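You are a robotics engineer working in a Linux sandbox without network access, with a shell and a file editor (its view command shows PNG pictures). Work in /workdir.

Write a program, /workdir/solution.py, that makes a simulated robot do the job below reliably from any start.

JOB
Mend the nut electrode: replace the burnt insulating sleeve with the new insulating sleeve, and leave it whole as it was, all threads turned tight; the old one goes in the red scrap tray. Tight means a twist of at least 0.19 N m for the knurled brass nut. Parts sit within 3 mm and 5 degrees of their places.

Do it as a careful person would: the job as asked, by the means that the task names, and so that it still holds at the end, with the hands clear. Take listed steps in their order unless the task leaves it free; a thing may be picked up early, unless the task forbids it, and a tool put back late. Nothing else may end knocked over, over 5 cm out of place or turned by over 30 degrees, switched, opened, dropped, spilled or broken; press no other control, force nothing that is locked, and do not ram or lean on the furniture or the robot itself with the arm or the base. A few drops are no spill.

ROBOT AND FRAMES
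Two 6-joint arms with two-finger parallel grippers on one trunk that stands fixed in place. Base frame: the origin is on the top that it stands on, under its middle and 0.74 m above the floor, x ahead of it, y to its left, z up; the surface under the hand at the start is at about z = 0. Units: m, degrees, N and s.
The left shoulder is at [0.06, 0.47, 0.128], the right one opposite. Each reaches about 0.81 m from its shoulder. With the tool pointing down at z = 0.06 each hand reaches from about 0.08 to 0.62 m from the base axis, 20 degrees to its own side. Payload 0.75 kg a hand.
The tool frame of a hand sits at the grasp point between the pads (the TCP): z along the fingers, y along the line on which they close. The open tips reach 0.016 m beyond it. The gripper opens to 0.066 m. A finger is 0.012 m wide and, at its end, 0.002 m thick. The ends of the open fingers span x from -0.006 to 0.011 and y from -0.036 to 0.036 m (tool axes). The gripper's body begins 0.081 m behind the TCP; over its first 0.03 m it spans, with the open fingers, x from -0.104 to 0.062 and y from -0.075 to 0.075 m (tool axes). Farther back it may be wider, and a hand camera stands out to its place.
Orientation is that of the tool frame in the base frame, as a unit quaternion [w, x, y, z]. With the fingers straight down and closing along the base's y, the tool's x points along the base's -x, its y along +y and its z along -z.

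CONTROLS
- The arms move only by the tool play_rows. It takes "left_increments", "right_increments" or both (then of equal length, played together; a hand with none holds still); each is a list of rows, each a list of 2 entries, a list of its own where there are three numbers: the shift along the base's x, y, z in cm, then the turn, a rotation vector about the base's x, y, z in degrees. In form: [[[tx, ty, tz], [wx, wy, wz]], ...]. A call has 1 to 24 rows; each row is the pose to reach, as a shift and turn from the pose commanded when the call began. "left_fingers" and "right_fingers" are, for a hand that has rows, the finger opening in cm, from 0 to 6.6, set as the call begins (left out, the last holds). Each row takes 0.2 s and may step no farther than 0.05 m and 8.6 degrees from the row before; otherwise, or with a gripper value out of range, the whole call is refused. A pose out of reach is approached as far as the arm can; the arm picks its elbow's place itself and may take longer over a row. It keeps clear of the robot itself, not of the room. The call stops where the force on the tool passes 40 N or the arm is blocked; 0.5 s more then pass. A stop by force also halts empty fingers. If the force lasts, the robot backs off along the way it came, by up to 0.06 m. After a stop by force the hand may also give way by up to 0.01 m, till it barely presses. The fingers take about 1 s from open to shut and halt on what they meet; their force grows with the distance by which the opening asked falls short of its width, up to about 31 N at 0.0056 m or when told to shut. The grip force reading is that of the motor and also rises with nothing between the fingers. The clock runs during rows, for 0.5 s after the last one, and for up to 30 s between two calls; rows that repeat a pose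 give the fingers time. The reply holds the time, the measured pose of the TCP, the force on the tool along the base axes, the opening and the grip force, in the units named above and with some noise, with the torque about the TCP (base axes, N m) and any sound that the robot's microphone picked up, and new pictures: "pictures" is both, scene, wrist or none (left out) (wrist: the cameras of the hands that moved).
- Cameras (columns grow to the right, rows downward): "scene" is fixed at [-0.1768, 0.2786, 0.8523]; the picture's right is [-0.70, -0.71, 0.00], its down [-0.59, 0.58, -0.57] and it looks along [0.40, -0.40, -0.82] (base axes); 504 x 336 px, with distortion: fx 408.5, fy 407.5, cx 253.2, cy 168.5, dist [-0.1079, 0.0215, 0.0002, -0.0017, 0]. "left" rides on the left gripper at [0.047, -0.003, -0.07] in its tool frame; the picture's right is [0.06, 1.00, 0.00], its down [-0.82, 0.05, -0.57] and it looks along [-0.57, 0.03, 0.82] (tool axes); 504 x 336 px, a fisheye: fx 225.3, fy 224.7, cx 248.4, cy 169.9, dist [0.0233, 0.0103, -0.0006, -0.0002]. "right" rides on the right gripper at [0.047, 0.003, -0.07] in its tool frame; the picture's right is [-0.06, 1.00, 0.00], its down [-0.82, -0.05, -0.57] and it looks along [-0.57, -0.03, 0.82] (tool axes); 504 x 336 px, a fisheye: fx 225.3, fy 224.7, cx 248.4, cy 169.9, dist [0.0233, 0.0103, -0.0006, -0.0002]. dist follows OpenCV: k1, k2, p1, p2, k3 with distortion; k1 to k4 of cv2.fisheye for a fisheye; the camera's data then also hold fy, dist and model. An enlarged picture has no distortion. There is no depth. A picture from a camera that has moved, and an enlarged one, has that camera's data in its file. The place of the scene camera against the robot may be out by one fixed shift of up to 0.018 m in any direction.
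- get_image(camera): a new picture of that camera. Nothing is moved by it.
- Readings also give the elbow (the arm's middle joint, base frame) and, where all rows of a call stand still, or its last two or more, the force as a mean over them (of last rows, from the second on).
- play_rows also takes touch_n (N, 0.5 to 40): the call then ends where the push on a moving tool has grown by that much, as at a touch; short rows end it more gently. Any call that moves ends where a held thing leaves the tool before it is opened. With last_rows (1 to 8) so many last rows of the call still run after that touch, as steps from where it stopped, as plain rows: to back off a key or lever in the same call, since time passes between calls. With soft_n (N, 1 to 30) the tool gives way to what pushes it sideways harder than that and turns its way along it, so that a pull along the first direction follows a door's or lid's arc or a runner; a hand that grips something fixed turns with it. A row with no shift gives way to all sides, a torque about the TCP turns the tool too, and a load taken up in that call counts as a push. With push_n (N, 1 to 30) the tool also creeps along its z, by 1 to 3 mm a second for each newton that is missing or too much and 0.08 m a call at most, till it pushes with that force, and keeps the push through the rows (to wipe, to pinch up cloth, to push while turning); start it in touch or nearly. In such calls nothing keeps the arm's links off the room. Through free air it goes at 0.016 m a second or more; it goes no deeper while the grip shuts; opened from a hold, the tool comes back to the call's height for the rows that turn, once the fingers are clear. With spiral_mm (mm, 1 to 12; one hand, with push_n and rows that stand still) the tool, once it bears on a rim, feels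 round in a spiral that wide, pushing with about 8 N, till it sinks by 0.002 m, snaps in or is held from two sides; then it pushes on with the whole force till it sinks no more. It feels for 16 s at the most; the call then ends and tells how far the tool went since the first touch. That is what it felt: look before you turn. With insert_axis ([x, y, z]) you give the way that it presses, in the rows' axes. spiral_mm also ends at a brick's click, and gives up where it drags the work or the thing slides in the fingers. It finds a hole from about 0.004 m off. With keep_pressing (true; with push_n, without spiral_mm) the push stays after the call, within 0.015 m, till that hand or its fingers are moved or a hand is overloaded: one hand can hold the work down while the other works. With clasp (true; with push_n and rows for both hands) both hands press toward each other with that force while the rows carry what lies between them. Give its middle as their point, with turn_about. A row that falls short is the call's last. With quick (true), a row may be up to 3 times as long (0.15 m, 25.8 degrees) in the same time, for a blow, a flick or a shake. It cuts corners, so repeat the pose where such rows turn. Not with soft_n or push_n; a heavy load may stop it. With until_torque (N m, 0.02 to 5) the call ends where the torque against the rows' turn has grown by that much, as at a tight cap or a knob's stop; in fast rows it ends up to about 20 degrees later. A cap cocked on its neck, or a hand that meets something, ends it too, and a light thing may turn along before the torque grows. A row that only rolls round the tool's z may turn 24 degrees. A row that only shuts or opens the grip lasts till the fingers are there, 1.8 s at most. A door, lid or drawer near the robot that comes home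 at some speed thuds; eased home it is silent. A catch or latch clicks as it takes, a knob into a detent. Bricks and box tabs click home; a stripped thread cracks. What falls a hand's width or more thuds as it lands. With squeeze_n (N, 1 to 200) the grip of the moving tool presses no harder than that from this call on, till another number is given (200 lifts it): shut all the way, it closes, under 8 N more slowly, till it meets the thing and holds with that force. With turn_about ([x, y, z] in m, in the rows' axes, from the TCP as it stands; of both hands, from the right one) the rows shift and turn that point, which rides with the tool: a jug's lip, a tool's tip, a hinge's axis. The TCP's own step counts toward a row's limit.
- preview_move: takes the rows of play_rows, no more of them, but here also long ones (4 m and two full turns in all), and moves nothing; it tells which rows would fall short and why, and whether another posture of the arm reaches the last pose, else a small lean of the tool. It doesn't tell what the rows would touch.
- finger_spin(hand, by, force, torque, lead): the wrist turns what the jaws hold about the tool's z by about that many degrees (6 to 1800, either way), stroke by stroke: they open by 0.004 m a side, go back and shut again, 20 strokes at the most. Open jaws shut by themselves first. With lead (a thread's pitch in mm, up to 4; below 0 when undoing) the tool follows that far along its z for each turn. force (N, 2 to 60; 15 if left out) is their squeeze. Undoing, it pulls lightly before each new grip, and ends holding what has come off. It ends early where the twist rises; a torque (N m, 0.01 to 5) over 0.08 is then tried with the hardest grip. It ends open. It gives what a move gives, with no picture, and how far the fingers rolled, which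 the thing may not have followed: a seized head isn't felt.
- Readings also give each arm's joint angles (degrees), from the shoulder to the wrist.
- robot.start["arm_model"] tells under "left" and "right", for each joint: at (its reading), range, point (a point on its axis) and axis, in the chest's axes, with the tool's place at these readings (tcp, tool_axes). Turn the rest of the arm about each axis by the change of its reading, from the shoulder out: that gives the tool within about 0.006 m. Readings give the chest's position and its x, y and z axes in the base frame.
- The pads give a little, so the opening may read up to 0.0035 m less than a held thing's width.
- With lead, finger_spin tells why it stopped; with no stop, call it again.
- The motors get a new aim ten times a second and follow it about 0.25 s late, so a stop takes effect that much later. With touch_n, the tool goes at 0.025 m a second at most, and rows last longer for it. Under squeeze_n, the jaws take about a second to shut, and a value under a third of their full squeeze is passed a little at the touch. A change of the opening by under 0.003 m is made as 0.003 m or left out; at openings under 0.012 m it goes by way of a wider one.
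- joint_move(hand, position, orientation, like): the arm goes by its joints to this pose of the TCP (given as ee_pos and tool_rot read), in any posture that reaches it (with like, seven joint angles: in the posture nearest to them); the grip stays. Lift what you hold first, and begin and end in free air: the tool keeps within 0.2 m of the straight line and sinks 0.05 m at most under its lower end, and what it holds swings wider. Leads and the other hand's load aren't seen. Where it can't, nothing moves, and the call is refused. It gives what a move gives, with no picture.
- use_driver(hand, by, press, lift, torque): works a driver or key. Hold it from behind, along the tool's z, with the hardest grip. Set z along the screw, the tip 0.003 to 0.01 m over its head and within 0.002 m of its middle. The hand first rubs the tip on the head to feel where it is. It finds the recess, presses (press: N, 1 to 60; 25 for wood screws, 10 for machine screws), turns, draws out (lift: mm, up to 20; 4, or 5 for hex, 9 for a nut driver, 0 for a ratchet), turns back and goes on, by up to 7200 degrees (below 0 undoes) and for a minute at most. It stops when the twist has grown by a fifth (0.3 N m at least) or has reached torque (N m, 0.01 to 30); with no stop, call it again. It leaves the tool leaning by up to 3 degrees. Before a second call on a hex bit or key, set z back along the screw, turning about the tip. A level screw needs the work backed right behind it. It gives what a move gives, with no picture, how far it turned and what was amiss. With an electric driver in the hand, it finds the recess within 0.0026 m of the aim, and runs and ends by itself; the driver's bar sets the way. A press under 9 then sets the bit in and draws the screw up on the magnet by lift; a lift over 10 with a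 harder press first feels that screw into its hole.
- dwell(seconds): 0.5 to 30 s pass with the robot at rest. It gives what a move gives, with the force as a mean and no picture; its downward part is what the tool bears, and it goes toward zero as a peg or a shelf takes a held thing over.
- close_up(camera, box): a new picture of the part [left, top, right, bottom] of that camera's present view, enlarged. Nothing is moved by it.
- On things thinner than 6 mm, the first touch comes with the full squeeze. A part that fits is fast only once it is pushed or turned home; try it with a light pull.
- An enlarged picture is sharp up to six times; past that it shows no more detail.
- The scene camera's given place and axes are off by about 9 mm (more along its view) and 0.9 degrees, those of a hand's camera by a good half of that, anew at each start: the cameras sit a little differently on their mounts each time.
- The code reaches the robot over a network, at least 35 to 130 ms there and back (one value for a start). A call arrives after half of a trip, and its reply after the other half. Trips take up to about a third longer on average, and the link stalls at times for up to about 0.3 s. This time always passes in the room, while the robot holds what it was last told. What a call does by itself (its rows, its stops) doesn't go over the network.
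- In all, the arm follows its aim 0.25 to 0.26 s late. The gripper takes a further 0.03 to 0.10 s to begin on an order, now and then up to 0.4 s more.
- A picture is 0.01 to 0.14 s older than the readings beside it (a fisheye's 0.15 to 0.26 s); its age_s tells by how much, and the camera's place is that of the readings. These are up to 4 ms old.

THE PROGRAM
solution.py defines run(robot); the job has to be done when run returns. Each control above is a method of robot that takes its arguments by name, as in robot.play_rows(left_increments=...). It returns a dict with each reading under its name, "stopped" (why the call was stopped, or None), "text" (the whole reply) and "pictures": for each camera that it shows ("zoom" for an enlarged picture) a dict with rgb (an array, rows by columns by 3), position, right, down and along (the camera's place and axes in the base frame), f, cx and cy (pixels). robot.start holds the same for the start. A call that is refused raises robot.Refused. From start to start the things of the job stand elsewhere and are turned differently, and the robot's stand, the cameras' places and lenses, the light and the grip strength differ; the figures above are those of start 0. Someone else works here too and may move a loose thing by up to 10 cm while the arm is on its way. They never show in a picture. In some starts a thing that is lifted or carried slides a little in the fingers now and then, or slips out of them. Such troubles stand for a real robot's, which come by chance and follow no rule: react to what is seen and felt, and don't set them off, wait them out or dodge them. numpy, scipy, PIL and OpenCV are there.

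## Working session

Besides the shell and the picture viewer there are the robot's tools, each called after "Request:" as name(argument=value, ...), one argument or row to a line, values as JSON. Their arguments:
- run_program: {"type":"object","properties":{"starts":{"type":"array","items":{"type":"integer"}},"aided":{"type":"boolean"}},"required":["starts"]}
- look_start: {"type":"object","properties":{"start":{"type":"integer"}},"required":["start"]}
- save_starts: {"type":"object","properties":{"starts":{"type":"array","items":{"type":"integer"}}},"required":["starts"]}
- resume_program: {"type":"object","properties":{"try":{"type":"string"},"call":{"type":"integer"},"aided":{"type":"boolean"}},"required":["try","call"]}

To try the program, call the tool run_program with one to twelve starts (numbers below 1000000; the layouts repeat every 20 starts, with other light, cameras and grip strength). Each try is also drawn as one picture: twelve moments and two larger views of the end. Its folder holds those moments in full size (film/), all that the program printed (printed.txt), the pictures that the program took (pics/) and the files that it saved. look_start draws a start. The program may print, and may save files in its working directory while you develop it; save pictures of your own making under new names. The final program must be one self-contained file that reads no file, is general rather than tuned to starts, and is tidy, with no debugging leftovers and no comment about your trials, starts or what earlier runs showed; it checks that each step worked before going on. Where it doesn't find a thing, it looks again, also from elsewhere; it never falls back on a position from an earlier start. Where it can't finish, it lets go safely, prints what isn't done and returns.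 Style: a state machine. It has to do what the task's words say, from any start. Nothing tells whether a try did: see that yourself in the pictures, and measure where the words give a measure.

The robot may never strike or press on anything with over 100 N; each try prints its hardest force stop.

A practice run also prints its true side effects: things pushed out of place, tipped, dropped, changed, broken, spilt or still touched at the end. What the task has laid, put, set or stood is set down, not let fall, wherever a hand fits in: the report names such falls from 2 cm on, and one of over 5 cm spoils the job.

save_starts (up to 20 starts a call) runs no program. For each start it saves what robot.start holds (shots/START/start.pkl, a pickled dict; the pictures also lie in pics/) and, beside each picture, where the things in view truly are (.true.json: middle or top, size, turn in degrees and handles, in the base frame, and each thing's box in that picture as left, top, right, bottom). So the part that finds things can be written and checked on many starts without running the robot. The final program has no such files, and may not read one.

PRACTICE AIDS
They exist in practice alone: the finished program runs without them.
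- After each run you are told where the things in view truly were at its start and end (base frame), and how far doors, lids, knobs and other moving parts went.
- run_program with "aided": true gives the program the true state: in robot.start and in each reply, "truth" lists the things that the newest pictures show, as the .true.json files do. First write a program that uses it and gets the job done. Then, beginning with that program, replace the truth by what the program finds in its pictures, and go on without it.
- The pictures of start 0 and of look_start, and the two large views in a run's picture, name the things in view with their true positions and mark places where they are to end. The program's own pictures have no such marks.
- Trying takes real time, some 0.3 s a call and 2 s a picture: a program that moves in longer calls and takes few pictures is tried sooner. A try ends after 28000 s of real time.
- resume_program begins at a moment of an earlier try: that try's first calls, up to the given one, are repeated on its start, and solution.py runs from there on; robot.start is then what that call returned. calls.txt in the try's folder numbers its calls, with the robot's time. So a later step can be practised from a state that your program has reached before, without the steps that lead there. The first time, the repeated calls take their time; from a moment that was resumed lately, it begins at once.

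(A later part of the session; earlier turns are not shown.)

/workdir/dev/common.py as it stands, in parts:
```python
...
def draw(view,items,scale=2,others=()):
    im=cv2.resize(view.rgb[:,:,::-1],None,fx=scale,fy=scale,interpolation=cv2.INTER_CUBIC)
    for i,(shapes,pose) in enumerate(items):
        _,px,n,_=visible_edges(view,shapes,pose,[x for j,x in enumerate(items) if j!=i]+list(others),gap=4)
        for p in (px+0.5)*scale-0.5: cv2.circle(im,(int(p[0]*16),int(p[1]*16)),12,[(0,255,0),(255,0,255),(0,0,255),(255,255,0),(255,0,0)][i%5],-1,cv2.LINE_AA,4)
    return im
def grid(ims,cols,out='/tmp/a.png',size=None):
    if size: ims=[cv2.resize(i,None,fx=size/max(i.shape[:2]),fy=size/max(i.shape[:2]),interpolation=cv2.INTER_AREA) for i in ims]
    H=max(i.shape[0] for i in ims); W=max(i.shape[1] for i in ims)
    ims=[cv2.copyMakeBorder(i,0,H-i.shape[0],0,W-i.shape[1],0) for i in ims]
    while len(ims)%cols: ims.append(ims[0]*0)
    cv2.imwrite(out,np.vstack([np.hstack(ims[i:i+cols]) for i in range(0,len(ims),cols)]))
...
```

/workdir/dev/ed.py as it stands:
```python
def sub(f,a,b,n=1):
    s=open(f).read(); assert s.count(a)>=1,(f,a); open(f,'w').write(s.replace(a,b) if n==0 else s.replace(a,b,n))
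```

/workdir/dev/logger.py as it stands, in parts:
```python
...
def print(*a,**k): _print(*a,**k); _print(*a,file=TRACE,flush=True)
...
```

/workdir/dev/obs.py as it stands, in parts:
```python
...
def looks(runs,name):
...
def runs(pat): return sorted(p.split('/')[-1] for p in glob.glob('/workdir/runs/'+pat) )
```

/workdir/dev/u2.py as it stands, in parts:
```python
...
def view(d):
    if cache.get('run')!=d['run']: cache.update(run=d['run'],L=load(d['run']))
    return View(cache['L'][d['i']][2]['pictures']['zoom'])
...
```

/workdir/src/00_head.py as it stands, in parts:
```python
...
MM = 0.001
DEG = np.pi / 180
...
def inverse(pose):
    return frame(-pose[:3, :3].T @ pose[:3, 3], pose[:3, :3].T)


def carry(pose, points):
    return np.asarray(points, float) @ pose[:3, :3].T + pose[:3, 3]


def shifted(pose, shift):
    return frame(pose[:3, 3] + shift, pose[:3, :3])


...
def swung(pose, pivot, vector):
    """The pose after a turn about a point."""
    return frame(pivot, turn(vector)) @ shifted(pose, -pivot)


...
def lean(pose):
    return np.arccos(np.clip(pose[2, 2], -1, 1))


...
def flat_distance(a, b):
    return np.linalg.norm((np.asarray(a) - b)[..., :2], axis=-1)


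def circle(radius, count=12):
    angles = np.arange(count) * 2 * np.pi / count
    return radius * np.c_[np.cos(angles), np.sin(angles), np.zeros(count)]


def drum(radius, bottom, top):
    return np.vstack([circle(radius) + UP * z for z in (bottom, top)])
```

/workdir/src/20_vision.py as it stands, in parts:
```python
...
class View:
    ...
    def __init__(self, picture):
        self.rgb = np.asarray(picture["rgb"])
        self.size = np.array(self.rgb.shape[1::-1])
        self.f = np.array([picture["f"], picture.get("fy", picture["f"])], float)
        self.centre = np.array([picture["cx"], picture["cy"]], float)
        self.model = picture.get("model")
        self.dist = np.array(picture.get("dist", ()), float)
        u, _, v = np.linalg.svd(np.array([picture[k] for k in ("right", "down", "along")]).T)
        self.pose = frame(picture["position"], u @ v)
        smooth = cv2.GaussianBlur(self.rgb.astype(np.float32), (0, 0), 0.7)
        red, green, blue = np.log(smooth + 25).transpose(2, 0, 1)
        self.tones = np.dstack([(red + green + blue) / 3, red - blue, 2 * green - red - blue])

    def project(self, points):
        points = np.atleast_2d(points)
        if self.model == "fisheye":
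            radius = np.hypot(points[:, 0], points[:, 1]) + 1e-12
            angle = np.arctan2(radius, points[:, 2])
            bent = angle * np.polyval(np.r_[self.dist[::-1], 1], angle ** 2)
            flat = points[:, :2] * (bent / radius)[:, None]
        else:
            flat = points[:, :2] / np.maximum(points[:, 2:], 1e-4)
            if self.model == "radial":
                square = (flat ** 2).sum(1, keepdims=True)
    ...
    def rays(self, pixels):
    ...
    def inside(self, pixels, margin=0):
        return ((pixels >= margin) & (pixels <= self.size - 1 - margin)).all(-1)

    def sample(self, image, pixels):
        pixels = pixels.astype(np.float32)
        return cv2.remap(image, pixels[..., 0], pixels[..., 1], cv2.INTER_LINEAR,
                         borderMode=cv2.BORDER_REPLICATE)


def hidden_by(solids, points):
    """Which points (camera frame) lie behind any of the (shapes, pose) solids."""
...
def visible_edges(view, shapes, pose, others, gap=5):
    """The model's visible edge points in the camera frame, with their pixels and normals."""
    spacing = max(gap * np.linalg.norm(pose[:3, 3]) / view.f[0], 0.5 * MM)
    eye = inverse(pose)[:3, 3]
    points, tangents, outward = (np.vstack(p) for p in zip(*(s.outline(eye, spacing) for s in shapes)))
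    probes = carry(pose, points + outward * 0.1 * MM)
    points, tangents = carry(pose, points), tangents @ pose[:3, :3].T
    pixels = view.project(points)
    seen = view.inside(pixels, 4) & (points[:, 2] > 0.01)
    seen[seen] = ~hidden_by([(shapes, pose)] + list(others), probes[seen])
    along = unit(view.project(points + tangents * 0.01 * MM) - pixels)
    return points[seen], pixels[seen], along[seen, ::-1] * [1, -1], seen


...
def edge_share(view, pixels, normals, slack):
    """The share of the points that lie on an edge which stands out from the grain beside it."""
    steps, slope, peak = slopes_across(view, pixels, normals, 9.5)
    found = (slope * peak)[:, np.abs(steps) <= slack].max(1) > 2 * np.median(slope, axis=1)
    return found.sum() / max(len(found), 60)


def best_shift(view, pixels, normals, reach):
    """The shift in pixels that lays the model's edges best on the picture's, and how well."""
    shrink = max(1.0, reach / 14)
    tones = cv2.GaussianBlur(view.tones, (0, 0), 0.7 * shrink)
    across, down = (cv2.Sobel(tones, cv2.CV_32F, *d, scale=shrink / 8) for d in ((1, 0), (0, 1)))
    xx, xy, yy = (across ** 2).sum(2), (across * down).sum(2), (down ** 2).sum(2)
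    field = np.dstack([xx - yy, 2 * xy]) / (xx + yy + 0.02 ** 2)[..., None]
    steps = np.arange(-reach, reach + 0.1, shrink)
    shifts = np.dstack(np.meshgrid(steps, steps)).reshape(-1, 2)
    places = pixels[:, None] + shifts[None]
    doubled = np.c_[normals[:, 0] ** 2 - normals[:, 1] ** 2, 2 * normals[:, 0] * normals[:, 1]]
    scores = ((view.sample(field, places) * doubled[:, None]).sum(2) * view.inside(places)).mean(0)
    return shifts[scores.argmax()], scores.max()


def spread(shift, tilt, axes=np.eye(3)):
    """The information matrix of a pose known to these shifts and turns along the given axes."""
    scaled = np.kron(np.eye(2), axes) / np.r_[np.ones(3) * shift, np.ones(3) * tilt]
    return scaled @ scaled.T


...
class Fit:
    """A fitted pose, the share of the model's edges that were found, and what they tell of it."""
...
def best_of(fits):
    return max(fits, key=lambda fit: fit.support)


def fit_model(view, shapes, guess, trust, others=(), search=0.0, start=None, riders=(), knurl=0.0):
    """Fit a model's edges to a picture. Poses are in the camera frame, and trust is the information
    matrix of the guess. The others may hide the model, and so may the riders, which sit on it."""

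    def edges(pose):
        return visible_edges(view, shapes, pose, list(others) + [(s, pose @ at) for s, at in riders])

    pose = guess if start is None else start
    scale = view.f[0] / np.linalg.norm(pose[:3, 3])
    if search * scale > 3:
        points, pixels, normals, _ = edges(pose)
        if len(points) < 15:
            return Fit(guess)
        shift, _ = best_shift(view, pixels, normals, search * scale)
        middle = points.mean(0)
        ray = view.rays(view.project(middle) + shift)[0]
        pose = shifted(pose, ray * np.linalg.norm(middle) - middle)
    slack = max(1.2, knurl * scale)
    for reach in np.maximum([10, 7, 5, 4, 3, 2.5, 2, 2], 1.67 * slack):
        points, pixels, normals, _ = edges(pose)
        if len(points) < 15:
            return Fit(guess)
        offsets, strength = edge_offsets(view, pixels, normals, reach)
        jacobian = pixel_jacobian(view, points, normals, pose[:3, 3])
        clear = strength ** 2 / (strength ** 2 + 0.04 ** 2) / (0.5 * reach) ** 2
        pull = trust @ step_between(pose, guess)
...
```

View /tmp/a.png

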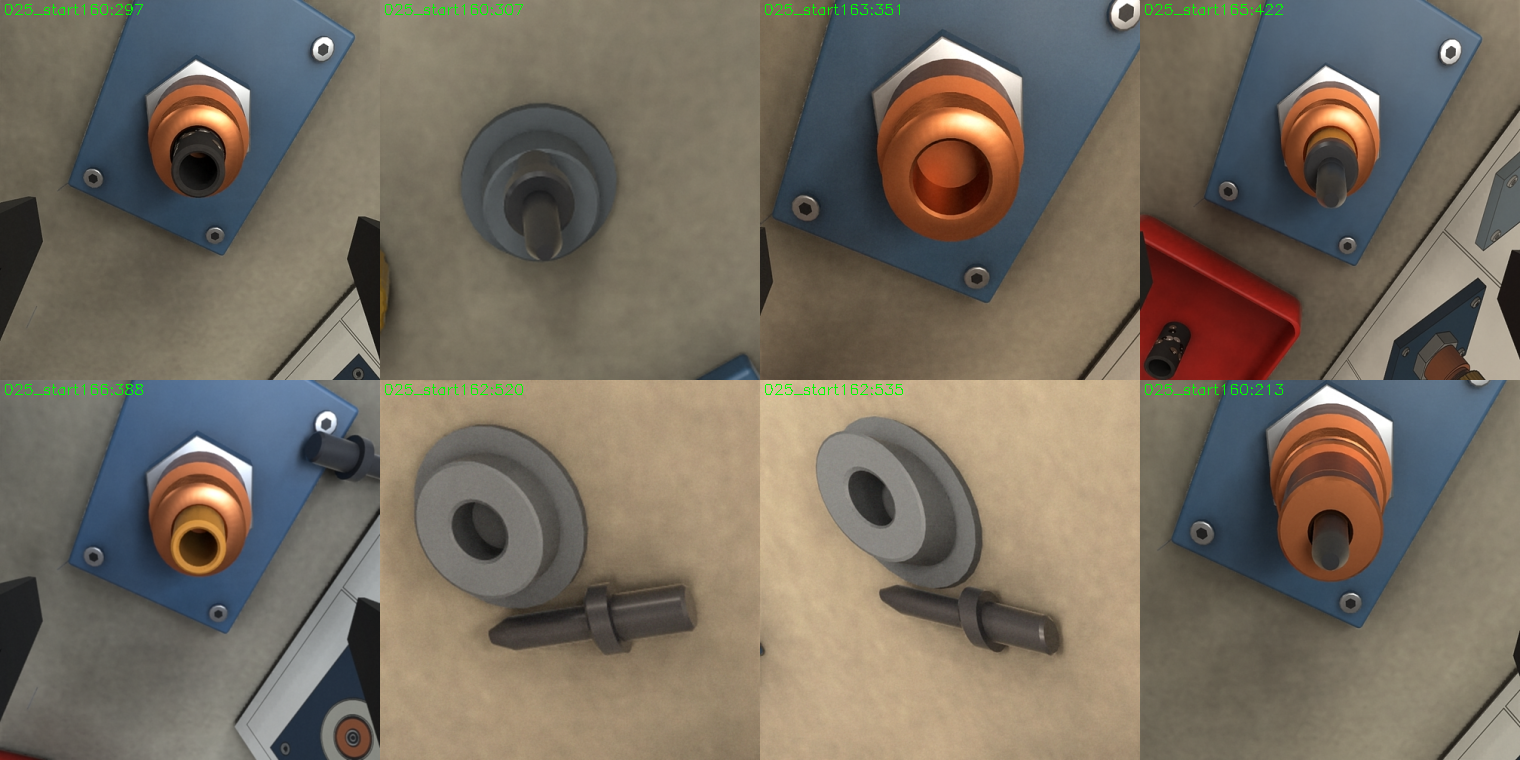

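```bash
cd /workdir && cat > dev/w1.py <<'EOF'
exec(open('/workdir/dev/obs.py').read())
ims=[]
for o in looks(['025_start162'],'guide pin'):
    if o['i'] not in (520,521,535): continue
    t=TH['guide pin']; back=o['back']; trust=spread([8*MM,8*MM,3*MM],4*DEG,back[:3,:3])
    fits=[fit_model(o['view'],t.shapes,back@g,trust,o['others'],8*MM) for g in o['guesses']]
    print(o['i'],np.array([f.support for f in fits]).round(2),o['truth'])
    f=best_of(fits); ims.append(draw(o['view'],[(t.shapes,f.pose)],1.5))
    k=int(np.argmax([f.support for f in fits])); ims.append(draw(o['view'],[(t.shapes,back@o['guesses'][k])],1.5))
grid(ims,3,size=500)
EOF
python3 dev/w1.py
```

```text
520 [0.19 0.22 0.26 0.2  0.25 0.17 0.14 0.17 0.15 0.14 0.15 0.18 0.27 0.18 0.17 0.1  0.17 0.3  0.26 0.15 0.16 0.17 0.22 0.2  0.14] {'name': 'black guide pin', 'centre': [0.302, 0.165, 0.009], 'size': [0.018, 0.018, 0.056], 'yaw': -24.0, 'tilt': 90, 'foot_top_z': [-0.002, 0.02]}
521 [0.26 0.11 0.15 0.11 0.22 0.24 0.28 0.18 0.18 0.21 0.3  0.09 0.1  0.15 0.14 0.12 0.21 0.2  0.13 0.13 0.12 0.12 0.13 0.11 0.12] {'name': 'black guide pin', 'centre': [0.302, 0.165, 0.009], 'size': [0.018, 0.018, 0.056], 'yaw': -24.0, 'tilt': 90, 'foot_top_z': [-0.002, 0.02]}
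535 [0.21 0.23 0.22 0.15 0.22 0.21 0.29 0.21 0.21 0.17 0.17 0.17 0.26 0.19 0.18 0.32 0.22 0.3  0.23 0.2  0.21 0.18 0.23 0.2  0.38] {'name': 'black guide pin', 'centre': [0.302, 0.165, 0.009], 'size': [0.018, 0.018, 0.056], 'yaw': -24.0, 'tilt': 90, 'foot_top_z': [-0.002, 0.02]}
```

View /tmp/a.png

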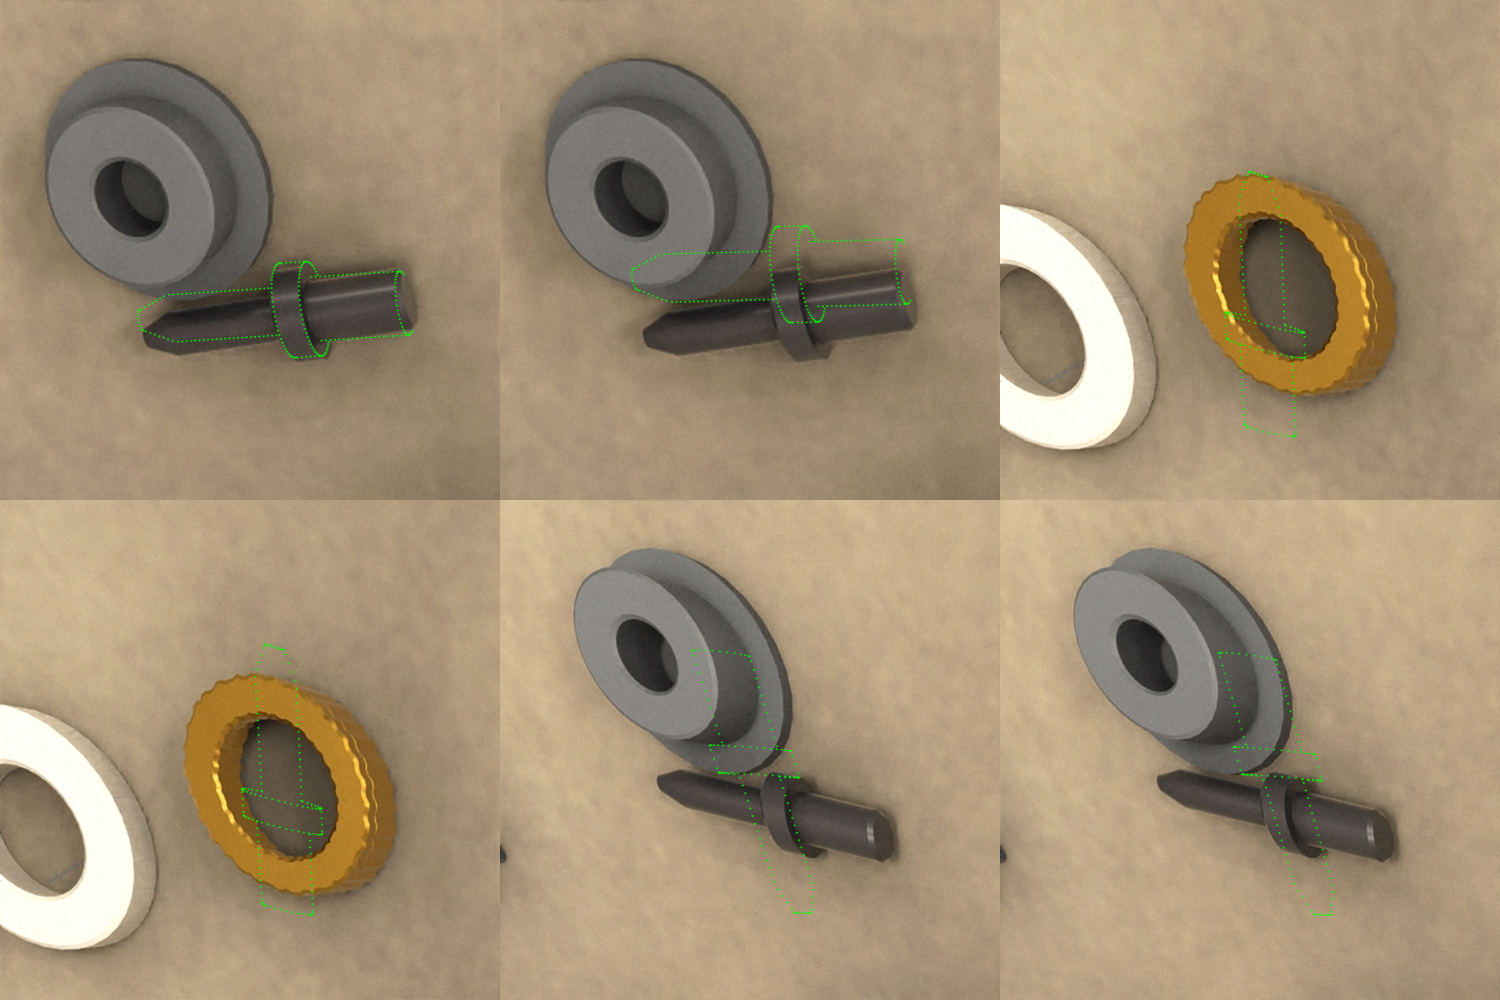

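```bash
cd /workdir && for s in 167 168 171 170; do echo "#### $s"; grep -nE "^[a-z_]+: " runs/025_start$s/trace.txt | cut -c1-170; done; grep -B14 -A6 "steps farther" runs/025_start167/trace.txt | sed 's/  */ /g' | cut -c1-170
```

```text
#### 167
35:park: dropped spatter ring
122:scrap: the scrap tray isn't where it should be
132:scrap: dropped burnt sleeve
247:fit: row 1 steps farther than a row can; nothing moved
257:park: the spatter ring met something on the way down
#### 168
34:lift_clear: dropped spatter ring
103:park: dropped copper head
150:fit: dropped new sleeve
160:pick_up: the new sleeve isn't where it should be
171:pick_up: something has been moved
265:pick_up: the spatter ring isn't where it should be
#### 171
33:lift_clear: dropped spatter ring
81:lift_clear: dropped brass nut
93:unscrew: the left hand was stopped: stopped in row 6 (left hand): the held thing left the tool; the commanded pose is now the measured one
127:park: dropped copper head
274:pick_up: the burnt sleeve isn't where it should be
#### 170
67:lift_clear: dropped brass nut
79:unscrew: the left hand was stopped: stopped in row 5 (left hand): the held thing left the tool; the commanded pose is now the measured one
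113:park: dropped copper head
138:holster: dropped guide pin
162:pick_up: something has been moved
 678 == pick_up spatter ring t=843
 678 heading -59 twist 15 tilt 0 gap -3 room gap 100 at [169. 91. 20.]
 683 see spatter ring 0.55 [-0.28 0.1 3.7 ] lean 0.2 at [166.84 93.92 3.7 ] T [0.174, 0.097] z-0.002 tilt 18 yaw -81.0
 689 glide True 6 miss [-0.25 0.23 -0.38] push 1.5
 690 shut spatter ring 49.9 hold [ 2.43 0. 18.61] askew 0 j [ 74. 18. 108. -3. 53. 14.]
 691 == fit spatter ring t=856
 691 heading -74 twist -0 tilt 0 gap 4 room gap 127 at [192. 14. 99.]
 694 plate left 0.93 [-0.24 -0.34 -0.16 0.56 -0.13 -0.15] E [191.48 16.8 ]
 695 NOT see spatter ring held 0.35 [0.25 0.06 0.51] lean 0.6 at [191.46 16.8 145.24] T [0.199, 0.02] z0.142 tilt 19 yaw -95.0
 696 see spatter ring held 0.45 n42 [-1. -0.1 -0.96] lean 12.9 at [190.76 14.77 149.35] T [0.199, 0.02] z0.142 tilt 19 yaw -95.0
 710 glide False 14 miss [ 0.74 -0.52 23.07] push 5.2
 711 NOT see spatter ring held 0.39 [ 0.07 -0.75 2.27] lean 3.1 at [192.3 15.52 93.34] T [0.201, 0.02] z0.087 tilt 11 yaw -95.0
 712 see spatter ring held 0.51 n42 [-0.67 -1.3 -0.54] lean 16.1 at [191.75 14.22 91.26] T [0.201, 0.02] z0.087 tilt 11 yaw -95.0
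 713 WIGGLE 0.8 sank 1.7 push 1.9
fit: row 1 steps farther than a row can; nothing moved
 713 == recover spatter ring t=888
 729 glide True 16 miss [ 0.12 -0.19 -0.74] push -3.0
 729 == park spatter ring t=904
 729 heading -159 twist -72 tilt 28 gap 28 room gap 144 at [ 75. 183. 13.]
 732 NOT see spatter ring held 0.47 [-0. 0.09 0.34] lean 1.7 at [ 81.03 185.84 69.01] T [0.087, 0.187] z0.064 tilt 12 yaw 178.0
 733 see spatter ring held 0.99 n42 [-0.34 0.32 -0.41] lean 12.8 at [ 81.86 186.33 72.53] T [0.087, 0.187] z0.064 tilt 13 yaw 178.0
```

```bash
cd /workdir && cp -r src dev/old/src_025 && cat dev/ed.py && cat > /tmp/e1.py <<'EOF'
exec(open('/workdir/dev/ed.py').read())
sub('20_vision','''        self.tones = np.dstack([(red + green + blue) / 3, red - blue, 2 * green - red - blue])
''','''        self.tones = np.dstack([(red + green + blue) / 3, red - blue, 2 * green - red - blue])
        self.fields = {}

    def field(self, coarseness):
        """The picture's edges, each as a vector at twice the angle of its normal."""
        if coarseness not in self.fields:
            tones = cv2.GaussianBlur(self.tones, (0, 0), 0.7 * coarseness)
            across, down = (cv2.Sobel(tones, cv2.CV_32F, *d, scale=coarseness / 8) for d in ((1, 0), (0, 1)))
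            xx, xy, yy = (across ** 2).sum(2), (across * down).sum(2), (down ** 2).sum(2)
            self.fields[coarseness] = np.dstack([xx - yy, 2 * xy]) / (xx + yy + 0.02 ** 2)[..., None]
        return self.fields[coarseness]
''')
s=open('/workdir/src/20_vision.py').read()
a=s.index('def best_shift'); b=s.index('def spread')
s=s[:a]+s[b:]
a=s.index('def fit_model'); 
s=s[:a]+'''def aligned(view, shapes, pose, others, search):
    """The model shifted across the line of sight to where its edges lie best on the picture's."""
    points, pixels, normals = visible_edges(view, shapes, pose, others)
    if len(points) < 15:
        return Fit(pose)
    reach = search * view.f[0] / np.linalg.norm(pose[:3, 3])
    stride = max(1.0, round(reach / 7) / 2)
    steps = np.arange(-(reach // stride), reach // stride + 1) * stride
    shifts = np.dstack(np.meshgrid(steps, steps)).reshape(-1, 2)
    places = pixels[:, None] + shifts[None]
    doubled = np.c_[normals[:, 0] ** 2 - normals[:, 1] ** 2, 2 * normals[:, 0] * normals[:, 1]]
    scores = (np.einsum("ijk,ik->ij", view.sample(view.field(stride), places), doubled)
              * view.inside(places)).mean(0)
    middle = points.mean(0)
    ray = view.rays(view.project(middle) + shifts[scores.argmax()])[0]
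    return Fit(shifted(pose, ray * np.linalg.norm(middle) - middle), scores.max())


def fit_model(view, shapes, guess, trust, others=(), search=0.0, start=None, riders=(), knurl=0.0):
    """Fit a model's edges to a picture. Poses are in the camera frame, and trust is the information
    matrix of the guess. The others may hide the model, and so may the riders, which sit on it."""

    def hiders(pose):
        return list(others) + [(rider, pose @ at) for rider, at in riders]

    pose = guess if start is None else start
    scale = view.f[0] / np.linalg.norm(pose[:3, 3])
    if search * scale > 3:
        pose = aligned(view, shapes, pose, hiders(pose), search).pose
'''+s[s.index('    slack = max(1.2'):].replace('points, pixels, normals, _ = edges(pose)','points, pixels, normals = visible_edges(view, shapes, pose, hiders(pose))')
s=s.replace('return points[seen], pixels[seen], along[seen, ::-1] * [1, -1], seen','return points[seen], pixels[seen], along[seen, ::-1] * [1, -1]')
open('/workdir/src/20_vision.py','w').write(s)
sub('00_head','''def drum(''','''def tilted(pose, pivot, most):
    """The pose leant every way about a point, in steps of 9 degrees up to so many."""
    return [swung(pose, pivot, pose[:3, :3] @ vector) for angle in np.arange(0, most + 1, 9) * DEG
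            for vector in circle(angle, int(40 * np.sin(angle)) + 1)]


def drum(''')
EOF
python3 /tmp/e1.py; sed -i 's/_,px,n,_=visible_edges/_,px,n=visible_edges/' dev/common.py
cat > dev/w2.py <<'EOF'
exec(open('/workdir/dev/obs.py').read())
import time
def through(view,solid,others,slack):
    P=[];N=[]
    for k,(shapes,pose) in enumerate(others):
        pts,px,nr=visible_edges(view,shapes,pose,others[:k]+others[k+1:])
        if len(pts):
            h=hidden_by([solid],pts); P.append(px[h]); N.append(nr[h])
    P=np.vstack(P);N=np.vstack(N)
    return (edge_share(view,P,N,slack) if len(P) else 0),len(P)
for name in TH:
  for o in looks(runs('025_*'),name):
    gs=o['guesses']; E=o['E']
    if o['state']!='search' or o['held'] or flat_distance(gs[0][:3,3],E[:3,3])>0.002 or len(gs)>9: continue
    t=TH[name]; back=o['back']; v=o['view']; t0=time.time()
    G=[back@p for g in gs for p in tilted(g,carry(g,t.middle),27)]
    A=[aligned(v,t.shapes,g,o['others'],8*MM).support for g in G]
    trust=spread([8*MM,8*MM,5*MM],6*DEG,back[:3,:3])
    f=best_of(fit_model(v,t.shapes,G[k],trust,o['others'],8*MM,knurl=t.knurl) for k in np.argsort(A)[::-1][:10])
    p=inverse(back)@f.pose; T=o['truth']
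    on=np.hypot(*(np.array(T['centre'][:2])-E[:2,3]))<0.02
    print(o['run'][-3:],o['i'],name,'TRUE ' if on else 'false','%.2f'%f.support,'al %.2f'%max(A),'thru',['%.2f %d'%through(v,(t.shapes,f.pose),o['others'],s) for s in (1.2,2.5)],((p[:3,3]-E[:3,3])*1000).round(1),'%.0f'%(lean(p)/DEG),T['foot_top_z'][0],'%.1fs'%(time.time()-t0))
EOF
python3 dev/w2.py
```

```text
def sub(f,a,b,n=1):
    s=open(f).read(); assert s.count(a)>=1,(f,a); open(f,'w').write(s.replace(a,b) if n==0 else s.replace(a,b,n))Traceback (most recent call last):
  File "/tmp/e1.py", line 2, in <module>
    sub('20_vision','''        self.tones = np.dstack([(red + green + blue) / 3, red - blue, 2 * green - red - blue])
    ~~~^^^^^^^^^^^^^^^^^^^^^^^^^^^^^^^^^^^^^^^^^^^^^^^^^^^^^^^^^^^^^^^^^^^^^^^^^^^^^^^^^^^^^^^^^^^^^^^^^^^^^^^^^^^^^^
    ''','''        self.tones = np.dstack([(red + green + blue) / 3, red - blue, 2 * green - red - blue])
    ^^^^^^^^^^^^^^^^^^^^^^^^^^^^^^^^^^^^^^^^^^^^^^^^^^^^^^^^^^^^^^^^^^^^^^^^^^^^^^^^^^^^^^^^^^^^^^^^^^^^^
    ...<9 lines>...
            return self.fields[coarseness]
            ^^^^^^^^^^^^^^^^^^^^^^^^^^^^^^
    ''')
    ^^^^
  File "<string>", line 2, in sub
FileNotFoundError: [Errno 2] No such file or directory: '20_vision'
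Traceback (most recent call last):
  File "/workdir/dev/w2.py", line 16, in <module>
    G=[back@p for g in gs for p in tilted(g,carry(g,t.middle),27)]
                                   ^^^^^^
NameError: name 'tilted' is not defined. Did you mean: 'filter'?
```

```bash
cd /workdir && cat > dev/ed.py <<'EOF'
def sub(f,a,b,n=1):
    if '/' not in f: f='/workdir/src/%s.py'%f
    s=open(f).read(); assert s.count(a)>=1,(f,a); open(f,'w').write(s.replace(a,b) if n==0 else s.replace(a,b,n))
def cut(f,a,b,new):
    """replace from the start of a to the start of b"""
    if '/' not in f: f='/workdir/src/%s.py'%f
    s=open(f).read(); i=s.index(a); j=s.index(b,i) if b else len(s); open(f,'w').write(s[:i]+new+s[j:])
EOF
python3 /tmp/e1.py && python3 dev/w2.py
```

```text
167 316 burnt sleeve false 0.51 al 0.83 thru ['0.53 57', '0.87 57'] [ 2.5 -1.  64.2] 18 -0.004 3.2s
163 334 new sleeve false 0.55 al 0.82 thru ['0.28 57', '0.82 57'] [ 1.3 -7.9 53.6] 26 -0.001 3.2s
163 350 new sleeve false 0.58 al 0.85 thru ['0.17 42', '0.63 42'] [ 5.2 -4.6 49.6] 18 -0.001 3.3s
163 364 new sleeve false 0.58 al 0.84 thru ['0.30 58', '0.80 58'] [ 5.5 -4.4 49.2] 18 -0.001 3.3s
163 378 new sleeve false 0.58 al 0.85 thru ['0.30 58', '0.85 58'] [ 5.3 -4.4 49.8] 18 -0.001 3.2s
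163 392 new sleeve false 0.56 al 0.86 thru ['0.25 57', '0.73 57'] [ 5.6 -4.4 49.5] 19 -0.001 3.3s
168 364 new sleeve false 0.59 al 0.80 thru ['0.00 57', '0.50 57'] [ 5.2 -3.3 48.8] 17 0.012 3.2s
168 378 new sleeve false 0.55 al 0.83 thru ['0.12 58', '0.53 58'] [ 0.4 -5.2 50.2] 15 0.012 3.4s
160 296 guide pin false 0.45 al 0.75 thru ['0.23 135', '0.61 135'] [-0.7  1.4 66.3] 10 0.021 3.1s
160 396 guide pin false 0.40 al 0.83 thru ['0.43 128', '0.66 128'] [-1.   1.1 72. ] 10 0.021 3.1s
160 429 guide pin false 0.50 al 0.80 thru ['0.24 95', '0.57 95'] [ 4.8 -4.4 71.7] 17 0.021 3.0s
160 451 guide pin false 0.55 al 0.81 thru ['0.50 141', '0.73 141'] [-0.7  1.7 70.4] 10 0.021 3.1s
160 482 guide pin false 0.60 al 0.81 thru ['0.38 137', '0.64 137'] [-0.7  1.7 72. ] 10 0.021 3.1s
162 293 guide pin false 0.49 al 0.71 thru ['0.32 144', '0.55 144'] [-3.1  2.7 66.6] 6 -0.002 3.0s
162 500 guide pin false 0.44 al 0.79 thru ['0.35 91', '0.57 91'] [ 5.4 -9.7 66.6] 27 -0.002 3.0s
164 366 guide pin false 0.61 al 0.82 thru ['0.08 28', '0.30 28'] [ 3.7  2.  76.1] 17 0.004 2.5s
166 387 guide pin false 0.59 al 0.77 thru ['0.54 128', '0.92 128'] [-0.9 -1.  65.8] 15 -0.009 2.9s
166 459 guide pin false 0.58 al 0.79 thru ['0.61 136', '0.90 136'] [ 0.1  0.4 66.4] 12 -0.009 3.0s
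170 322 guide pin false 0.56 al 0.74 thru ['0.26 122', '0.61 122'] [ 2.8  0.2 80.6] 17 0.0 3.1s
160 213 copper head TRUE  0.70 al 0.86 thru ['0.18 209', '0.31 209'] [-0.3  0.9 69.9] 1 0.07 7.9s
164 211 copper head TRUE  0.78 al 0.87 thru ['0.13 187', '0.26 187'] [ 1.   2.8 68.6] 2 0.07 7.5s
165 410 copper head false 0.50 al 0.64 thru ['0.59 223', '0.93 223'] [-0.7  1.4 71.7] 14 0.0 6.8s
165 421 copper head false 0.50 al 0.68 thru ['0.60 226', '0.94 226'] [-1.5  2.1 70.3] 10 0.0 6.0s
165 432 copper head false 0.54 al 0.70 thru ['0.71 221', '0.95 221'] [-1.3  1.6 70. ] 10 0.0 6.3s
168 246 copper head false 0.47 al 0.71 thru ['0.55 241', '0.89 241'] [ 0.2  4.1 72.2] 9 0.0 6.2s
170 277 copper head false 0.47 al 0.63 thru ['0.68 225', '0.87 225'] [-1.8  2.7 72.4] 11 0.0 6.0s
171 311 copper head false 0.51 al 0.61 thru ['0.72 202', '0.97 202'] [-0.8  1.4 70.8] 15 0.012 6.1s
170 173 brass nut TRUE  0.73 al 0.87 thru ['0.12 159', '0.27 159'] [ 0.  -0.4 66.1] 1 0.066 5.1s
171 203 brass nut TRUE  0.78 al 0.88 thru ['0.20 172', '0.35 172'] [ 0.3  0.2 66.7] 1 0.066 5.6s
161 80 spatter ring false 0.41 al 0.52 thru ['0.65 192', '0.90 192'] [-5.9 -0.2 74.4] 7 -0.004 6.1s
161 148 spatter ring false 0.43 al 0.55 thru ['0.56 187', '0.86 187'] [-3.8  0.7 74.5] 21 -0.004 5.9s
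161 216 spatter ring false 0.41 al 0.56 thru ['0.60 219', '0.87 219'] [ 2.3 -4.8 77.2] 22 -0.004 6.2s
161 285 spatter ring false 0.40 al 0.55 thru ['0.67 198', '0.91 198'] [-4.6 -1.1 76.2] 18 -0.004 6.1s
161 355 spatter ring false 0.44 al 0.53 thru ['0.59 188', '0.91 188'] [-4.   0.9 75.3] 23 -0.004 5.9s
161 421 spatter ring false 0.40 al 0.55 thru ['0.29 224', '0.53 224'] [ 1.8 -3.7 75. ] 24 -0.004 6.0s
161 492 spatter ring false 0.36 al 0.57 thru ['0.69 221', '0.91 221'] [ 0.6 -4.  74.1] 18 -0.004 6.0s
161 559 spatter ring false 0.41 al 0.55 thru ['0.60 181', '0.94 181'] [-4.1  1.1 75. ] 24 -0.004 5.9s
162 81 spatter ring TRUE  0.98 al 0.96 thru ['0.19 263', '0.34 263'] [ 0.4 -0.7 80. ] 0 0.08 6.4s
167 85 spatter ring false 0.40 al 0.54 thru ['0.73 216', '0.93 216'] [ 1.1 -0.4 72.7] 4 -0.002 5.6s
168 80 spatter ring TRUE  0.94 al 0.97 thru ['0.18 259', '0.33 259'] [ 0.5  0.3 80.2] 0 0.08 6.2s
168 717 spatter ring false 0.32 al 0.58 thru ['0.73 205', '0.89 205'] [-0.4 -4.2 75.5] 23 0.0 6.0s
171 79 spatter ring TRUE  0.95 al 0.93 thru ['0.12 256', '0.30 256'] [ 0.  -0.3 80. ] 0 0.08 6.2s
```

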